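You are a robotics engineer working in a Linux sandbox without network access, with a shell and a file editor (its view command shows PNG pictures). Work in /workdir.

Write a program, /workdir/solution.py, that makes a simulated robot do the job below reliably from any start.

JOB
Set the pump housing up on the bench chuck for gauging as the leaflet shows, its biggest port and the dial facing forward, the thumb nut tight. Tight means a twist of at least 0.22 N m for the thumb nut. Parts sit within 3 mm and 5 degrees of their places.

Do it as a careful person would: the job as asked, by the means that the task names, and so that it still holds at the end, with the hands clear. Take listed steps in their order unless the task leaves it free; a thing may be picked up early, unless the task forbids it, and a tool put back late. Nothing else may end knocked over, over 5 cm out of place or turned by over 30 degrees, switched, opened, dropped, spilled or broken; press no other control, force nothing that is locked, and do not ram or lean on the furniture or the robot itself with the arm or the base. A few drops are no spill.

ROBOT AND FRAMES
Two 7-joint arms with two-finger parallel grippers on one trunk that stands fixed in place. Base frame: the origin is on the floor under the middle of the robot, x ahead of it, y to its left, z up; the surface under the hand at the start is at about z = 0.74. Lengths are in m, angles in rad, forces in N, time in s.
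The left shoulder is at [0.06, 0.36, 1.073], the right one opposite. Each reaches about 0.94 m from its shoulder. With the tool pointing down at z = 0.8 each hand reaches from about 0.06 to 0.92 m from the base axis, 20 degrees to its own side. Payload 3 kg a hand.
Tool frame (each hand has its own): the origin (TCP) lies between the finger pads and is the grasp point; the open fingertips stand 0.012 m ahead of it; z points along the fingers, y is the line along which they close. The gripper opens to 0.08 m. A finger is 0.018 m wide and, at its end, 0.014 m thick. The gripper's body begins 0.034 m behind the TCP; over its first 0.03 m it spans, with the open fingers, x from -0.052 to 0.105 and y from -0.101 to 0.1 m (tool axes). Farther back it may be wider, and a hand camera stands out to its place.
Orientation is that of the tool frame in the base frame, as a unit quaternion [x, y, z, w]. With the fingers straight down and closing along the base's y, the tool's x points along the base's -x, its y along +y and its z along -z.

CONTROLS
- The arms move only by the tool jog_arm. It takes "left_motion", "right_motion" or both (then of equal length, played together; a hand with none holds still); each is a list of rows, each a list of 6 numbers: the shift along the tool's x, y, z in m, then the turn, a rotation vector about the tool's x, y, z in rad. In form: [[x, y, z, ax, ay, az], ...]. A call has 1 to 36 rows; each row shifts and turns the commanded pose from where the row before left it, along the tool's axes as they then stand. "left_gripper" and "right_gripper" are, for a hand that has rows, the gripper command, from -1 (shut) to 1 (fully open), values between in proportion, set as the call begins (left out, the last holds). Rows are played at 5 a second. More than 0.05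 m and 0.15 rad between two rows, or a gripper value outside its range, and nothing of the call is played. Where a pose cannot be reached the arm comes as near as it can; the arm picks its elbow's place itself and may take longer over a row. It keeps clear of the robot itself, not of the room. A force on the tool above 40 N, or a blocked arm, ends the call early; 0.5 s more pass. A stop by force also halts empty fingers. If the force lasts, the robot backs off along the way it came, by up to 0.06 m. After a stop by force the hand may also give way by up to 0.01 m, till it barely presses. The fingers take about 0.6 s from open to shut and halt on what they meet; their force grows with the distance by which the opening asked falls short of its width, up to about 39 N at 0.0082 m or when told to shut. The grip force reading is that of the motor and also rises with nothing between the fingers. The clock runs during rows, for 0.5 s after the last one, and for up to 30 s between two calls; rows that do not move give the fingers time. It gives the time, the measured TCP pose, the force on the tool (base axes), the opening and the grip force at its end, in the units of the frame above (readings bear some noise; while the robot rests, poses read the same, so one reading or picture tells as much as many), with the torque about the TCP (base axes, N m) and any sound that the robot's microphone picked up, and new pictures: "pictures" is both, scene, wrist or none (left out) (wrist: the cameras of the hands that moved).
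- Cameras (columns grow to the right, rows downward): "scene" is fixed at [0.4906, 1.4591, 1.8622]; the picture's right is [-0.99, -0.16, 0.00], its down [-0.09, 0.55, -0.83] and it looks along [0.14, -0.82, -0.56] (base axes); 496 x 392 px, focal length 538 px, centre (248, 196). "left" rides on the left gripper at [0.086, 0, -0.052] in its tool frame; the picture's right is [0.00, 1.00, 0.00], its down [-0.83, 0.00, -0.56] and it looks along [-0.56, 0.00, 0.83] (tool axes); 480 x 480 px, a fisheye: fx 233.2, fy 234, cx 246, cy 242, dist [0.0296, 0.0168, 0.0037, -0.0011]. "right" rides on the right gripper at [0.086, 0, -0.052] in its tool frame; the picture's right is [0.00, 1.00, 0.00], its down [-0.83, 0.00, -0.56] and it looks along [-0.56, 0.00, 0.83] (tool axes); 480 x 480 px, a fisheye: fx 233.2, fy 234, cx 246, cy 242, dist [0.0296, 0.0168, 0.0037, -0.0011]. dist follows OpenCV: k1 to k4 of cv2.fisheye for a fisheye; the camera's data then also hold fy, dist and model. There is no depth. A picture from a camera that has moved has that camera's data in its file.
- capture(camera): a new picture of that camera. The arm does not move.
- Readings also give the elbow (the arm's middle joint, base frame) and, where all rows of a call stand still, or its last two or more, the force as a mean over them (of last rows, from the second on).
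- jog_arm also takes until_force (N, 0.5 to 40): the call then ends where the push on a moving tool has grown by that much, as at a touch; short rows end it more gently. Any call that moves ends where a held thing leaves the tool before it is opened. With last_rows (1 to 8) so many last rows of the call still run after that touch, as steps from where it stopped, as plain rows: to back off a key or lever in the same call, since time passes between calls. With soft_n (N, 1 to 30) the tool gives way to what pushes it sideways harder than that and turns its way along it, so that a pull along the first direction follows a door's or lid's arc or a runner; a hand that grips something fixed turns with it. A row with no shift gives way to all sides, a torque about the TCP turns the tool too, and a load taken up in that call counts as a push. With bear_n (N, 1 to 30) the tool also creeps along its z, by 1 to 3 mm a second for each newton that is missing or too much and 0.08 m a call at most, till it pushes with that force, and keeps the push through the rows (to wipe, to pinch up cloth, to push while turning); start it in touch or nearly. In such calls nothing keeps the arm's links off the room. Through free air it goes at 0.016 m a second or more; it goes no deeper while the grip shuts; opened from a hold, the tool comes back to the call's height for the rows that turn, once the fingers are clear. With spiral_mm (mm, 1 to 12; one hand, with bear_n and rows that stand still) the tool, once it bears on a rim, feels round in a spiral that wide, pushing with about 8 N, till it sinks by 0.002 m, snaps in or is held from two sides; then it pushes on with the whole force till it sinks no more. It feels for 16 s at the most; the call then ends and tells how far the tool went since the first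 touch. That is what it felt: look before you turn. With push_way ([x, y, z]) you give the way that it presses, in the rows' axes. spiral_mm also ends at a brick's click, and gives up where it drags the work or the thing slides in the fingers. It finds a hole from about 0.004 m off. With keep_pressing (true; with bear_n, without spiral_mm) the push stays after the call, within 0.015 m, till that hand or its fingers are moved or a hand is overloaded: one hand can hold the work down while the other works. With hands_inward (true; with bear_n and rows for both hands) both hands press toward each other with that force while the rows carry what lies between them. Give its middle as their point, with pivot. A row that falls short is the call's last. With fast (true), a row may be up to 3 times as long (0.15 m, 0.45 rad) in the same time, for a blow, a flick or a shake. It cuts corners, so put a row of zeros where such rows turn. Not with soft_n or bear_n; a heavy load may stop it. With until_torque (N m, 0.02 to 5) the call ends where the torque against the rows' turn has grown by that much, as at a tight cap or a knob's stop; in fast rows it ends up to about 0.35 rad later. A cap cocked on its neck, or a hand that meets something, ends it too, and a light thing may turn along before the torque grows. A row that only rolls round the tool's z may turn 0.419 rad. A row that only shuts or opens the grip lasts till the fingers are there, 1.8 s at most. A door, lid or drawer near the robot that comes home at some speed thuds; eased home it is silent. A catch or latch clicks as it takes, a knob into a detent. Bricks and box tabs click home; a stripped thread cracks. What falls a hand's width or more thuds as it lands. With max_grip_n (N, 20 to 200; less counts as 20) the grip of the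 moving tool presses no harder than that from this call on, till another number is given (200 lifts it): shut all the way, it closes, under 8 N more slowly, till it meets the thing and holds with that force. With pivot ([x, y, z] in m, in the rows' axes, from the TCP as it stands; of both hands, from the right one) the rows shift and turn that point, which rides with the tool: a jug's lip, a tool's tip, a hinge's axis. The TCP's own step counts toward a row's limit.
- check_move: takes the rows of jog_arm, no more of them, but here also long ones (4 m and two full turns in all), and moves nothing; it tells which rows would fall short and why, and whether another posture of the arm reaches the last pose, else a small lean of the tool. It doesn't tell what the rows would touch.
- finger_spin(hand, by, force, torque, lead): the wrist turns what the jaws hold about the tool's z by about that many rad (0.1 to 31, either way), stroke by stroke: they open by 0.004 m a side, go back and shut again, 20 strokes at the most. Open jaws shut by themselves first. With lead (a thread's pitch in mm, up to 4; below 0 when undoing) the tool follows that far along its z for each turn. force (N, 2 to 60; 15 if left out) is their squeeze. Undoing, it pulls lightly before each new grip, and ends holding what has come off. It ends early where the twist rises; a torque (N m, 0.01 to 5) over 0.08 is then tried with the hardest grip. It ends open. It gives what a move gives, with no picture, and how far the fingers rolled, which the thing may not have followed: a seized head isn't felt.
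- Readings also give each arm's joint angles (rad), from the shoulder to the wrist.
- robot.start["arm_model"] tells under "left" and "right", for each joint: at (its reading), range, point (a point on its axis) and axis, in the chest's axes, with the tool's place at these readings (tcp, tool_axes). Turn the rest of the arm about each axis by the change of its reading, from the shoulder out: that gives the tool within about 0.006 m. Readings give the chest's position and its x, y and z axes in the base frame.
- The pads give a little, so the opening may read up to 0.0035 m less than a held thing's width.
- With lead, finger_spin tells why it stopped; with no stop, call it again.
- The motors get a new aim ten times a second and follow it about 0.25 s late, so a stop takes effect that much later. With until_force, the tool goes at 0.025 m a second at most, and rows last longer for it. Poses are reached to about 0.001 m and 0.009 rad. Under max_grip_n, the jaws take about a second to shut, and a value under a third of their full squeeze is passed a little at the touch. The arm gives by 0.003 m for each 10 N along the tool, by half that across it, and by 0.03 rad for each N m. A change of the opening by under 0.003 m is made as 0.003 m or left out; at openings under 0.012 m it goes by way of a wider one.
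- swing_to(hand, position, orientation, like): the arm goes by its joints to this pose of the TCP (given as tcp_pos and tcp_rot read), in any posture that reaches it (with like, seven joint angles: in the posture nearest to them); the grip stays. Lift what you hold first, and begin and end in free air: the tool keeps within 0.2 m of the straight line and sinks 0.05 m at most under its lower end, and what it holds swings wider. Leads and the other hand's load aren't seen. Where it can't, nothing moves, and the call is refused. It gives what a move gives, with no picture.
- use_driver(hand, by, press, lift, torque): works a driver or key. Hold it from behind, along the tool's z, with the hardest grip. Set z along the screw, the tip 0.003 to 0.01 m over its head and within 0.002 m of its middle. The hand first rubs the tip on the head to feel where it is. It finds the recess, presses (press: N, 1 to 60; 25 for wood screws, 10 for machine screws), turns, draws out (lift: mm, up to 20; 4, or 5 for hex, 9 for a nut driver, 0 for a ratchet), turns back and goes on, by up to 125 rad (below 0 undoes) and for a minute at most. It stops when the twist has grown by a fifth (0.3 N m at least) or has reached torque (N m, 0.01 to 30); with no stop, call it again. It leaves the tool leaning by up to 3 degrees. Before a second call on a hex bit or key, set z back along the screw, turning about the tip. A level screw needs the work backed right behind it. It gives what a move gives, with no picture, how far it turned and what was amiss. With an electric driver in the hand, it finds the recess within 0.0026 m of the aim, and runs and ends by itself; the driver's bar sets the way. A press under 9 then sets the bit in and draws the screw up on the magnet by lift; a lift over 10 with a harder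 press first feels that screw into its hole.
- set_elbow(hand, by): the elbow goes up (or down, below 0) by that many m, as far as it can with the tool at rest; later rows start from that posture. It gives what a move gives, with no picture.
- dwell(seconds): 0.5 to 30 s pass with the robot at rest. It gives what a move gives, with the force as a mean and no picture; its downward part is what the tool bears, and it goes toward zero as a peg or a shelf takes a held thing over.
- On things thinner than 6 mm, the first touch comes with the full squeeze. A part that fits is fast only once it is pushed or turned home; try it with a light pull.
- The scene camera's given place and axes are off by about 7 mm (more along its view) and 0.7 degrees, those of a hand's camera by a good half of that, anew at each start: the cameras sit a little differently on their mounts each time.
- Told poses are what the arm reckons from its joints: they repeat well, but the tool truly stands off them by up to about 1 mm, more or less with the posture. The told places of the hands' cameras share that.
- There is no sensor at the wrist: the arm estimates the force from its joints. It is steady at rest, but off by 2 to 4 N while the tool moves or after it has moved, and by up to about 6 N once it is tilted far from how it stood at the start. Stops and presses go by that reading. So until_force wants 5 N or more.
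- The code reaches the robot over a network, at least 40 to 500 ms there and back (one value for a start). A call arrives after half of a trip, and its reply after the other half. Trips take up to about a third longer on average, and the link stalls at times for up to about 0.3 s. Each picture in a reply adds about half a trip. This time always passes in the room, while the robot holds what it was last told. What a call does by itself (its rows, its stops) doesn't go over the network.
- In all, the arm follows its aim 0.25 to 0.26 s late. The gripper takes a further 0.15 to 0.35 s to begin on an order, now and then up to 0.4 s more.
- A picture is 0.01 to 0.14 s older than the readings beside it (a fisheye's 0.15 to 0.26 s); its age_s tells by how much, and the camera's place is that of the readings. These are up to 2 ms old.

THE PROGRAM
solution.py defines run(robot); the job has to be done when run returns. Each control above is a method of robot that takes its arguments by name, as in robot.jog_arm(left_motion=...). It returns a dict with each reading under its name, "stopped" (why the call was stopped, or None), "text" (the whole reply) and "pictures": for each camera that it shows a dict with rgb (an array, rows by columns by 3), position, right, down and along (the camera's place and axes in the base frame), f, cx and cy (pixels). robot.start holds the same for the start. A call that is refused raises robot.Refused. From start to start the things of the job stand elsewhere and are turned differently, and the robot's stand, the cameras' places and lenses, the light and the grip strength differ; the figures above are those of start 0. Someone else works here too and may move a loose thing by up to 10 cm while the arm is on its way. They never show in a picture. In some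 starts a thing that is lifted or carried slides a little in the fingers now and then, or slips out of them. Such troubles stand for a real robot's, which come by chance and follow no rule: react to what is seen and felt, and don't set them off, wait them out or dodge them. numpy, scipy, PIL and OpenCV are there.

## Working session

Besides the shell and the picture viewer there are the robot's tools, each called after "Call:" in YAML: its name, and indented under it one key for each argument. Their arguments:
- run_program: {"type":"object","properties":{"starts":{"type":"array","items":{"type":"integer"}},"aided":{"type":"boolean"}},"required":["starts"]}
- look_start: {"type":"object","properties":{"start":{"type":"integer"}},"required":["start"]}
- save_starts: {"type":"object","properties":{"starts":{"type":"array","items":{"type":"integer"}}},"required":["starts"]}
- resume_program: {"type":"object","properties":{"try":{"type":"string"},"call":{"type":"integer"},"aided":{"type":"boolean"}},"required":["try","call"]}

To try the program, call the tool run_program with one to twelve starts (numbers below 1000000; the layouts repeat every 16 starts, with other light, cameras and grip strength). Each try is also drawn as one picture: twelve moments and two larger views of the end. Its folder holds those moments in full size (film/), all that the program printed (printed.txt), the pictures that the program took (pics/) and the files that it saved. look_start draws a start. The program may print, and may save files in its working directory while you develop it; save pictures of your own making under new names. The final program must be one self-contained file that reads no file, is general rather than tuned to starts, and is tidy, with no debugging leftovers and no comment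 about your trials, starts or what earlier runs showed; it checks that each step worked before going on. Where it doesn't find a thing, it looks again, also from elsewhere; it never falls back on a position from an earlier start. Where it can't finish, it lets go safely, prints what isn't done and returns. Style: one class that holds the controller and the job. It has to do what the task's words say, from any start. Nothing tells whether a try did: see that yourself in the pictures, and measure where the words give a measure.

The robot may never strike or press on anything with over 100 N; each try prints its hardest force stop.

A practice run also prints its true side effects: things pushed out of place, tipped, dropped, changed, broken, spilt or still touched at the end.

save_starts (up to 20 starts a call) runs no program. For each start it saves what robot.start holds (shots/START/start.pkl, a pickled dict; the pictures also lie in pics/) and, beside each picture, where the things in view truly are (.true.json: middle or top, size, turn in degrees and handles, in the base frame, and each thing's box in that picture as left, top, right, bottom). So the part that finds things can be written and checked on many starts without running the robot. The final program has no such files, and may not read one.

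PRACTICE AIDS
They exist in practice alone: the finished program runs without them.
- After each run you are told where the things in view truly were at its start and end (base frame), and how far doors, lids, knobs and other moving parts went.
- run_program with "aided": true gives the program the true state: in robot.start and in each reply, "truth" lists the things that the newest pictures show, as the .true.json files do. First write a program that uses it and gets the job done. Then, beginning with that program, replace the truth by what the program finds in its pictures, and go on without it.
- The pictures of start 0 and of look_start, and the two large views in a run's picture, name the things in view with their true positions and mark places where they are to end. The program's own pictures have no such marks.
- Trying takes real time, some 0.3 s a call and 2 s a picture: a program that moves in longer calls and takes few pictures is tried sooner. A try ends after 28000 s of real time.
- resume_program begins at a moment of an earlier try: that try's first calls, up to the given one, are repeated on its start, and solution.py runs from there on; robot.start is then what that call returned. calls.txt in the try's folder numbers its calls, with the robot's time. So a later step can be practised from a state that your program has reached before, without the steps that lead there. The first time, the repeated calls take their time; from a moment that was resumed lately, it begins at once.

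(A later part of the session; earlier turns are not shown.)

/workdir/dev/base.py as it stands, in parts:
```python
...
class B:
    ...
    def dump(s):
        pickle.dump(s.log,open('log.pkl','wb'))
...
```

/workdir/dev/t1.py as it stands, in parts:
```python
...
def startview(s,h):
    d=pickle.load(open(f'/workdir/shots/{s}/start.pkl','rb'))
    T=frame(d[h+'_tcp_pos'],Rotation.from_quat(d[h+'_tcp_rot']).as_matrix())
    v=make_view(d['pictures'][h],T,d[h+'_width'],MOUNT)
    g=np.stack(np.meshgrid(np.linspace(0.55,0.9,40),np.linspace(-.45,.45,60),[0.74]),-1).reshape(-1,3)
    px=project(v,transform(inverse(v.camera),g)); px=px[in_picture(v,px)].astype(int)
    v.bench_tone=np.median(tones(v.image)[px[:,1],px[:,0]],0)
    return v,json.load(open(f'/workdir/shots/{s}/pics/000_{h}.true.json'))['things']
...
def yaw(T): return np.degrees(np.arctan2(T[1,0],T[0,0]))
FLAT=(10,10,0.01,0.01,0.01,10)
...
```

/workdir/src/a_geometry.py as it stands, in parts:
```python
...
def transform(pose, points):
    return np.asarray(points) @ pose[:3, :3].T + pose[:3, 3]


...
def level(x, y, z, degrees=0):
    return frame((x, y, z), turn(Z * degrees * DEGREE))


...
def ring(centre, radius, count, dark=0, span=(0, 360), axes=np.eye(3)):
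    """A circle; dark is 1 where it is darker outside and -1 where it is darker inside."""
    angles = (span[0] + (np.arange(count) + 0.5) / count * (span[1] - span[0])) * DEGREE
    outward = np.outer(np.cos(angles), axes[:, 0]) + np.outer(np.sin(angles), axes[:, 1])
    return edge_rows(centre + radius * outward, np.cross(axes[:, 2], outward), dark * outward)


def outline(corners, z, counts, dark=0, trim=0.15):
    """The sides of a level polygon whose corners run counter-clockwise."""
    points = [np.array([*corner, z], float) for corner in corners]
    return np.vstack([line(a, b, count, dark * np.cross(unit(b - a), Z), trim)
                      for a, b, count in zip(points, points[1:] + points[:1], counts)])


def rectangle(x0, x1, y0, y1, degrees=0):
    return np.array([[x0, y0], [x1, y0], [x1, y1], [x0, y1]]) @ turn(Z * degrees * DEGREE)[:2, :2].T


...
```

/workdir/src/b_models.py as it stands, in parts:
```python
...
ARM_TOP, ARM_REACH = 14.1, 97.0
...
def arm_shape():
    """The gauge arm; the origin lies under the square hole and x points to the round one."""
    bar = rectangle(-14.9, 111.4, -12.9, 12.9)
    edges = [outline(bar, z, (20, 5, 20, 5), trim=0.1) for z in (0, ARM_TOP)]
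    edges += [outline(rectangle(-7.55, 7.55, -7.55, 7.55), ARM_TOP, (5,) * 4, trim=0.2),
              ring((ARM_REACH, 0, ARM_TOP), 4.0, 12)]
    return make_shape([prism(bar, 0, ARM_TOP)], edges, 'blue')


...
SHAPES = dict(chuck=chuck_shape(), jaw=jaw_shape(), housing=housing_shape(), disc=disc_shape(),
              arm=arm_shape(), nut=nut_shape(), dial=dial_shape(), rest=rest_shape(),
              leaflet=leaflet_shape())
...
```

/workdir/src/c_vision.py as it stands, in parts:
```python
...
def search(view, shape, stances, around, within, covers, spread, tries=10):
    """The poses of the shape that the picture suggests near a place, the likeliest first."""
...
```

View /workdir/pics/a.png

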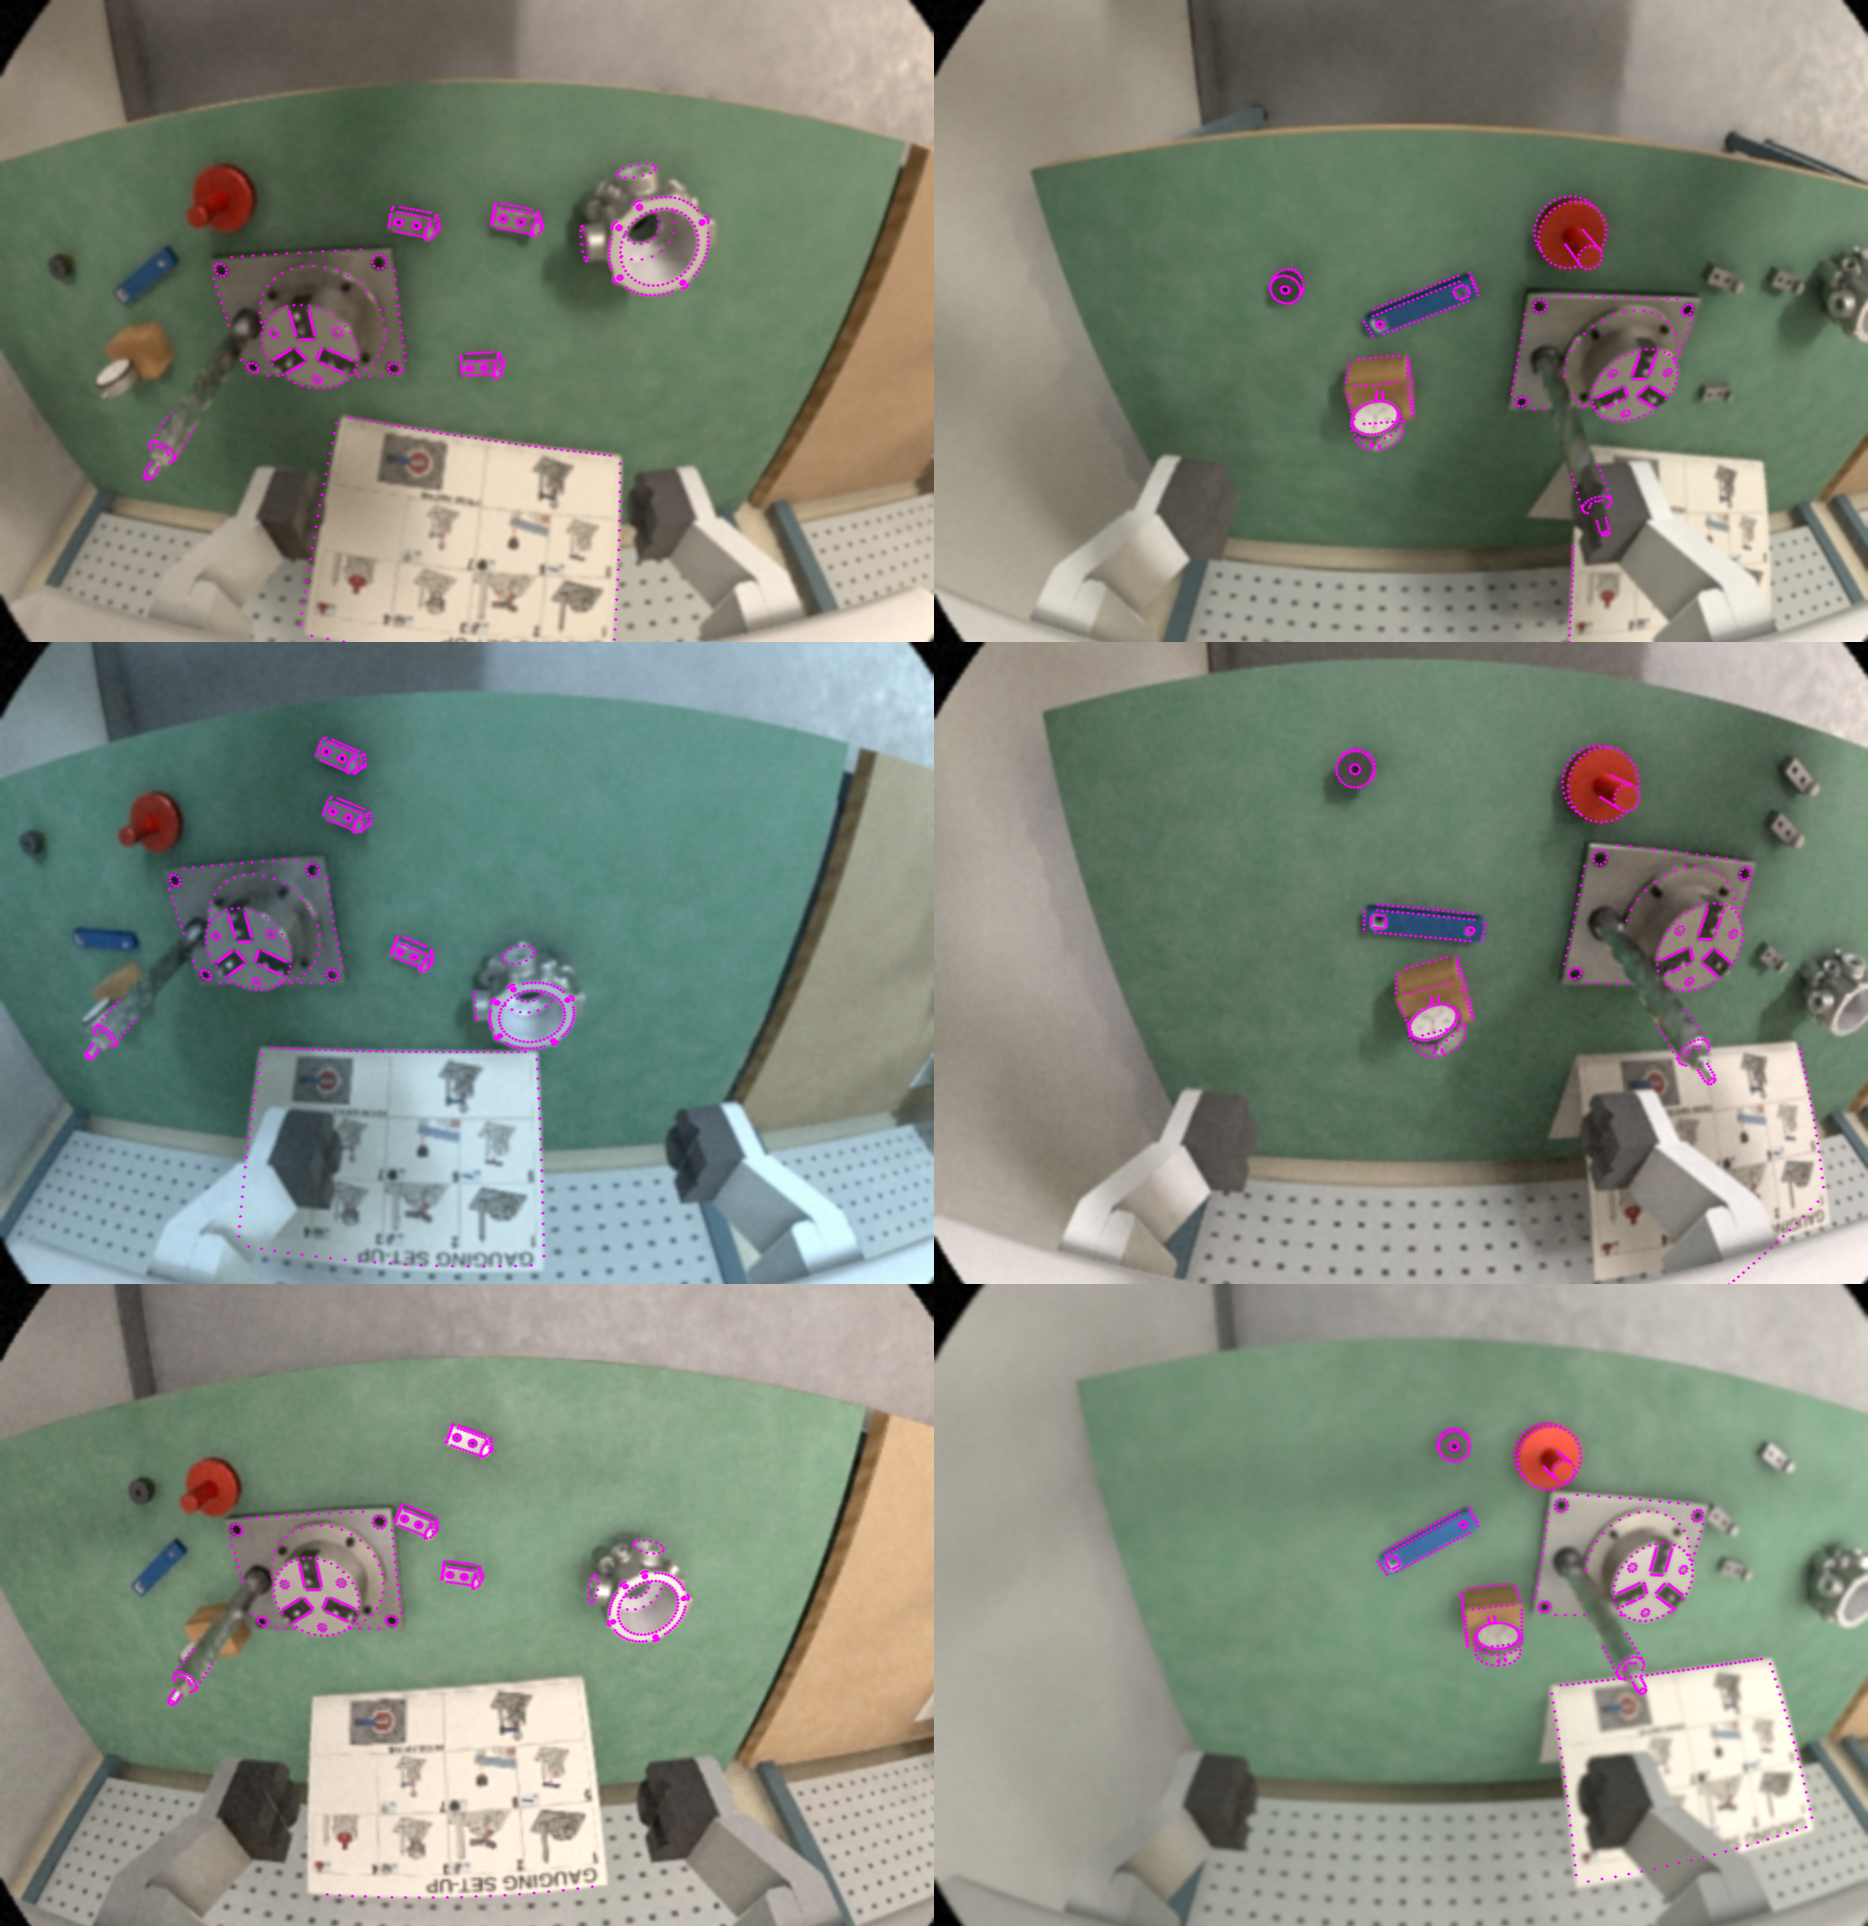

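```bash
cd /workdir/src; python3 - <<'EOF'
s=open('b_models.py').read()
s=s.replace("""    edges += [outline(rectangle(-7.55, 7.55, -7.55, 7.55), ARM_TOP, (5,) * 4, trim=0.2),
              ring((ARM_REACH, 0, ARM_TOP), 4.0, 12)]""","""    edges += [outline(rectangle(-7.55, 7.55, -7.55, 7.55), ARM_TOP, (8,) * 4, 1),
              ring((ARM_REACH, 0, ARM_TOP), 4.0, 12)]""")
open('b_models.py','w').write(s)
EOF
cd ../dev; cat > t2.py <<'EOF'
from t1 import *
N={'jaw':('top jaw',180),'housing':('pump housing',102.2),'disc':('setting disc',None),'arm':('gauge arm',180),'dial':('dial gauge',90),'nut':('thumb nut',None)}
res={}
for s in range(int(sys.argv[1]),int(sys.argv[2])):
    for h in ('left','right'):
        v,tr=startview(s,h); cov=[]; out=[]
        for kind in ('chuck',)+(('leaflet','housing','jaw') if h=='left' else ('disc','arm','dial','rest','nut')):
            sh=SHAPES[kind]
            st=np.array([level(0,0,0.74+(0.0843 if kind=='dial' else 0),a) for a in {'disc':[0],'nut':[0],'leaflet':range(-48,49,4)}.get(kind,range(0,360,6))])
            ar,wi={'chuck':((0.75,0),0.3),'leaflet':((1.05,0.1),0.3)}.get(kind,((0.72,0.22 if h=='left' else -0.2),0.3))
            r=search(v,sh,st,np.array(ar),wi,cov,FLAT,14)
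            keep=[]
            for q,T in r:
                if all(np.linalg.norm(transform(T,sh.centre)-transform(U,sh.centre))>0.02 for _,U in keep): keep.append((q,T))
            n=3 if kind=='jaw' else 1
            for q,T in keep[:n]:
                cov.append((sh,T)); res[s,h,kind]=T
                if kind in N:
                    c=transform(T,sh.centre); t=min((t for t in tr if t['name']==N[kind][0]),key=lambda t:np.linalg.norm(t['centre']-c),default=None)
                    if t is None: out.append(kind+' notruth'); continue
                    e=np.linalg.norm((t['centre']-c)[:2]); a=0 if N[kind][1] is None else (yaw(T)-t['yaw']-N[kind][1]+180)%360-180
                    out.append(f'{kind[:3]} {q:.2f}'+(f' BAD {e*1e3:.0f}mm {a:.0f}deg' if e>0.015 or abs(a)>8 else ''))
                else: out.append(f'{kind[:3]} {q:.2f}({T[0,3]:.3f},{T[1,3]:.3f},{yaw(T):.0f})')
            if len(keep)>n: out[-1]+=f'/{keep[n][0]:.2f}'
        print(s,h[0],' '.join(out),flush=True)
pickle.dump(res,open(f'found{sys.argv[1]}.pkl','wb'))
EOF
export OMP_NUM_THREADS=1 OPENBLAS_NUM_THREADS=1; python3 t2.py 0 16 > o1.txt & python3 t2.py 16 32 > o2.txt; wait; cat o1.txt o2.txt
```

```text
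0 l chu 0.70(0.760,0.022,1)/0.49 lea 0.80(0.970,0.209,-12)/0.64 hou 0.79/0.30 jaw 0.83 jaw 0.81 jaw 0.70/0.12
0 r chu 0.78(0.757,0.020,-0)/0.55 dis 0.81/0.32 arm 0.77 BAD 5mm 180deg/0.51 dia 0.76/0.41 res 0.66(0.798,-0.271,-173)/0.39 nut 0.85/0.29
1 l chu 0.78(0.755,0.011,0)/0.53 lea 0.51(1.131,-0.377,53)/0.47 hou 0.85/0.30 jaw 0.81 jaw 0.80 jaw 0.75/0.43
1 r chu 0.87(0.758,0.017,-0)/0.54 dis 0.83/0.22 arm 0.79/0.49 dia 0.67/0.43 res 0.87(0.815,-0.324,3)/0.37 nut 0.86/0.52
2 l chu 0.75(0.760,0.018,-0)/0.55 lea 0.80(0.939,0.109,12)/0.48 hou 0.84/0.29 jaw 0.81 jaw 0.67 jaw 0.65/0.27
2 r chu 0.79(0.761,0.016,-0)/0.60 dis 0.83/0.25 arm 0.79/0.61 dia 0.75/0.56 res 0.93(0.805,-0.308,162)/0.43 nut 0.84/0.28
3 l chu 0.56(0.762,0.009,1)/0.53 lea 0.31(1.085,0.092,8)/0.25 hou 0.67/0.27 jaw 0.84 jaw 0.75 jaw 0.66/0.28
3 r chu 0.84(0.751,0.011,0)/0.57 dis 0.77/0.28 arm 0.76/0.47 dia 0.74/0.38 res 0.90(0.807,-0.307,26)/0.41 nut 0.62/0.55
4 l chu 0.79(0.762,0.014,-0)/0.54 lea 0.80(0.962,0.229,-20)/0.57 hou 0.84/0.34 jaw 0.78 jaw 0.73 jaw 0.71
4 r chu 0.79(0.762,0.025,-0)/0.51 dis 0.84/0.25 arm 0.81/0.52 dia 0.73/0.40 res 0.88(0.831,-0.213,8)/0.51 nut 0.85/0.24
5 l chu 0.74(0.754,0.014,-0)/0.56 lea 0.85(0.979,0.196,5)/0.42 hou 0.72/0.26 jaw 0.79 jaw 0.76 jaw 0.71
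5 r chu 0.81(0.761,0.019,0)/0.53 dis 0.74/0.26 arm 0.81/0.53 dia 0.71/0.42 res 0.89(0.858,-0.302,7)/0.42 nut 0.72
6 l chu 0.75(0.761,0.021,0)/0.60 lea 0.82(0.859,0.054,1)/0.64 hou 0.78/0.22 jaw 0.83 jaw 0.72 jaw 0.67/0.00
6 r chu 0.79(0.756,0.015,-0)/0.59 dis 0.85/0.22 arm 0.86/0.53 dia 0.70/0.42 res 0.87(0.823,-0.291,17)/0.45 nut 0.89/0.37
7 l chu 0.83(0.755,0.026,0)/0.54 lea 0.50(1.262,0.215,16)/0.46 hou 0.81/0.13 jaw 0.83 jaw 0.83 jaw 0.82/0.43
7 r chu 0.78(0.757,0.022,0)/0.53 dis 0.70/0.29 arm 0.76/0.45 dia 0.76/0.39 res 0.84(0.836,-0.252,145)/0.44 nut 0.55 BAD 481mm 0deg/0.55
8 l chu 0.81(0.755,0.018,-0)/0.54 lea 0.80(0.989,0.194,-7)/0.42 hou 0.77/0.25 jaw 0.81 jaw 0.70 jaw 0.69
8 r chu 0.70(0.760,0.016,0)/0.59 dis 0.74/0.23 arm 0.81/0.52 dia 0.65/0.39 res 0.82(0.812,-0.248,37)/0.36 nut 0.87/0.34
9 l chu 0.78(0.762,0.014,-0)/0.59 lea 0.79(0.981,0.149,-0)/0.55 hou 0.65/0.29 jaw 0.84 jaw 0.81 jaw 0.79/0.37
9 r chu 0.78(0.759,0.011,-1)/0.56 dis 0.84/0.24 arm 0.79/0.51 dia 0.71/0.57 res 0.87(0.854,-0.268,21)/0.37 nut 0.86
10 l chu 0.77(0.760,0.024,0)/0.60 lea 0.88(0.974,0.113,4)/0.56 hou 0.74/0.28 jaw 0.84 jaw 0.82 jaw 0.79
10 r chu 0.78(0.760,0.019,-0)/0.54 dis 0.70/0.25 arm 0.78/0.51 dia 0.68/0.43 res 0.86(0.825,-0.166,14)/0.53 nut 0.70/0.37
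11 l chu 0.76(0.759,0.022,0)/0.53 lea 0.93(0.963,0.156,6)/0.55 hou 0.88/0.28 jaw 0.84 jaw 0.82 jaw 0.82/0.23
11 r chu 0.82(0.762,0.016,-0)/0.54 dis 0.83/0.24 arm 0.80/0.48 dia 0.77/0.47 res 0.89(0.841,-0.170,-171)/0.44 nut 0.74/0.14
12 l chu 0.79(0.758,0.015,-0)/0.56 lea 0.32(0.872,0.336,-7)/0.32 hou 0.67/0.27 jaw 0.82 jaw 0.81 jaw 0.77/0.46
12 r chu 0.69(0.757,0.018,-1)/0.59 dis 0.77/0.22 arm 0.75/0.46 dia 0.62/0.40 res 0.75(0.840,-0.291,18)/0.39 nut 0.80/0.35
13 l chu 0.77(0.755,0.022,0)/0.55 lea 0.87(0.927,0.230,-12)/0.55 hou 0.76/0.24 jaw 0.83 jaw 0.83 jaw 0.80/0.27
13 r chu 0.80(0.760,0.015,-1)/0.60 dis 0.80/0.26 arm 0.77/0.60 dia 0.68/0.34 res 0.85(0.824,-0.246,-3)/0.46 nut 0.86/0.33
14 l chu 0.80(0.758,0.018,-1)/0.60 lea 0.95(0.967,0.158,2)/0.55 hou 0.85/0.29 jaw 0.82 jaw 0.80 jaw 0.78/0.41
14 r chu 0.77(0.754,0.022,0)/0.59 dis 0.73/0.26 arm 0.74/0.45 dia 0.75/0.44 res 0.76(0.828,-0.303,-157)/0.37 nut 0.83
15 l chu 0.72(0.755,0.020,0)/0.56 lea 0.83(0.956,0.091,-16)/0.74 hou 0.69/0.22 jaw 0.80 jaw 0.75 jaw 0.67
15 r chu 0.78(0.757,0.021,-0)/0.62 dis 0.68/0.23 arm 0.77/0.52 dia 0.64/0.44 res 0.95(0.842,-0.260,166)/0.51 nut 0.88/0.29
16 l chu 0.75(0.765,0.014,-0)/0.58 lea 0.94(0.986,0.208,-12)/0.47 hou 0.85/0.28 jaw 0.84 jaw 0.83 jaw 0.78/0.17
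16 r chu 0.82(0.758,0.018,-0)/0.56 dis 0.82/0.18 arm 0.80/0.51 dia 0.68/0.40 res 0.85(0.800,-0.271,8)/0.43 nut 0.89/0.34
17 l chu 0.81(0.762,0.019,0)/0.53 lea 0.97(0.900,0.070,0)/0.40 hou 0.86/0.18 jaw 0.82 jaw 0.78 jaw 0.77/0.41
17 r chu 0.78(0.761,0.023,-0)/0.50 dis 0.79/0.24 arm 0.78/0.52 dia 0.72/0.49 res 0.92(0.816,-0.322,4)/0.49 nut 0.74/0.48
18 l chu 0.75(0.753,0.023,1)/0.52 lea 0.84(0.932,0.113,12)/0.45 hou 0.79/0.23 jaw 0.85 jaw 0.83 jaw 0.78
18 r chu 0.77(0.749,0.017,0)/0.51 dis 0.81/0.16 arm 0.80/0.63 dia 0.73/0.44 res 0.95(0.793,-0.305,162)/0.43 nut 0.88/0.22
19 l chu 0.71(0.751,0.016,0)/0.49 lea 0.51(0.915,0.077,8)/0.35 hou 0.64/0.25 jaw 0.78 jaw 0.72 jaw 0.66/0.37
19 r chu 0.82(0.758,0.026,1)/0.64 dis 0.90/0.21 arm 0.78/0.49 dia 0.70/0.47 res 0.92(0.814,-0.292,-153)/0.02 nut 0.90/0.42
20 l chu 0.72(0.752,0.021,-0)/0.49 lea 0.92(0.953,0.234,-20)/0.27 hou 0.70/0.25 jaw 0.80 jaw 0.75 jaw 0.73/0.26
20 r chu 0.78(0.760,0.021,-0)/0.51 dis 0.79/0.29 arm 0.80/0.52 dia 0.68/0.44 res 0.87(0.828,-0.215,-174)/0.50 nut 0.80
21 l chu 0.75(0.759,0.021,0)/0.51 lea 0.88(0.981,0.201,6)/0.56 hou 0.61/0.23 jaw 0.83 jaw 0.80 jaw 0.79/0.30
21 r chu 0.69(0.756,0.014,0)/0.51 dis 0.75/0.22 arm 0.78/0.49 dia 0.65/0.39 res 0.83(0.853,-0.300,-175)/0.44 nut 0.80/0.24
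22 l chu 0.79(0.760,0.014,0)/0.53 lea 0.83(0.858,0.048,0)/0.56 hou 0.70/0.14 jaw 0.85 jaw 0.81 jaw 0.73/0.38
22 r chu 0.73(0.761,0.015,-1)/0.52 dis 0.79/0.23 arm 0.82/0.52 dia 0.67/0.37 res 0.77(0.823,-0.289,-164)/0.44 nut 0.85/0.45
23 l chu 0.81(0.757,0.020,-0)/0.58 lea 0.76(0.906,0.029,18)/0.48 hou 0.85/0.28 jaw 0.71 jaw 0.70 jaw 0.69
23 r chu 0.81(0.749,0.021,1)/0.60 dis 0.91/0.26 arm 0.82/0.14 dia 0.73/0.57 res 0.93(0.832,-0.254,-34)/0.37 nut 0.73/0.42
24 l chu 0.72(0.761,0.014,1)/0.54 lea 0.78(0.991,0.193,-6)/0.35 hou 0.69/0.28 jaw 0.75 jaw 0.70 jaw 0.65
24 r chu 0.73(0.754,0.019,-1)/0.59 dis 0.76/0.28 arm 0.74/0.51 dia 0.66/0.45 res 0.80(0.805,-0.246,-144)/0.41 nut 0.85/0.37
25 l chu 0.74(0.759,0.025,-0)/0.56 lea 0.82(0.975,0.159,0)/0.53 hou 0.70 jaw 0.75 jaw 0.73 jaw 0.70/0.19
25 r chu 0.73(0.757,0.015,-1)/0.57 dis 0.81/0.32 arm 0.80/0.49 dia 0.72/0.51 res 0.72(0.851,-0.263,-161)/0.47 nut 0.81/0.45
26 l chu 0.75(0.758,0.019,1)/0.52 lea 0.78(0.974,0.109,4)/0.44 hou 0.63/0.30 jaw 0.79 jaw 0.77 jaw 0.71
26 r chu 0.76(0.757,0.023,0)/0.60 dis 0.84/0.23 arm 0.75/0.48 dia 0.74/0.36 res 0.84(0.823,-0.163,-166)/0.38 nut 0.89/0.34
27 l chu 0.75(0.762,0.011,0)/0.51 lea 0.73(0.968,0.152,6)/0.57 hou 0.83/0.29 jaw 0.80 jaw 0.79 jaw 0.72
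27 r chu 0.76(0.760,0.022,-0)/0.52 dis 0.77/0.23 arm 0.77/0.51 dia 0.70/0.41 res 0.82(0.839,-0.165,-172)/0.51 nut 0.78
28 l chu 0.69(0.754,0.025,0)/0.52 lea 0.79(0.895,0.218,-1)/0.24 hou 0.64/0.30 jaw 0.74 jaw 0.69 jaw 0.69/0.22
28 r chu 0.75(0.757,0.015,-0)/0.55 dis 0.74/0.24 arm 0.87/0.49 dia 0.69/0.61 res 0.80(0.842,-0.292,19)/0.42 nut 0.87/0.26
29 l chu 0.75(0.760,0.014,0)/0.50 lea 0.78(0.930,0.225,-12)/0.49 hou 0.67/0.29 jaw 0.81 jaw 0.80 jaw 0.77/0.34
29 r chu 0.77(0.760,0.017,-0)/0.51 dis 0.82/0.27 arm 0.79/0.57 dia 0.70/0.45 res 0.76(0.826,-0.242,-4)/0.50 nut 0.77/0.01
30 l chu 0.75(0.757,0.019,-0)/0.57 lea 0.80(0.964,0.161,3)/0.67 hou 0.79/0.27 jaw 0.84 jaw 0.82 jaw 0.66/0.00
30 r chu 0.71(0.762,0.023,-0)/0.48 dis 0.72/0.27 arm 0.75/0.37 dia 0.69/0.45 res 0.61(0.833,-0.298,-158)/0.26 nut 0.58/0.35
31 l chu 0.60(0.754,0.022,0)/0.55 lea 0.19(0.938,0.118,-24)/0.19 hou 0.57/0.24 jaw 0.81 jaw 0.76 jaw 0.66/0.30
31 r chu 0.69(0.756,0.015,-1)/0.59 dis 0.73/0.24 arm 0.67/0.52 dia 0.66/0.42 res 0.89(0.837,-0.266,167)/0.40 nut 0.84/0.35
```

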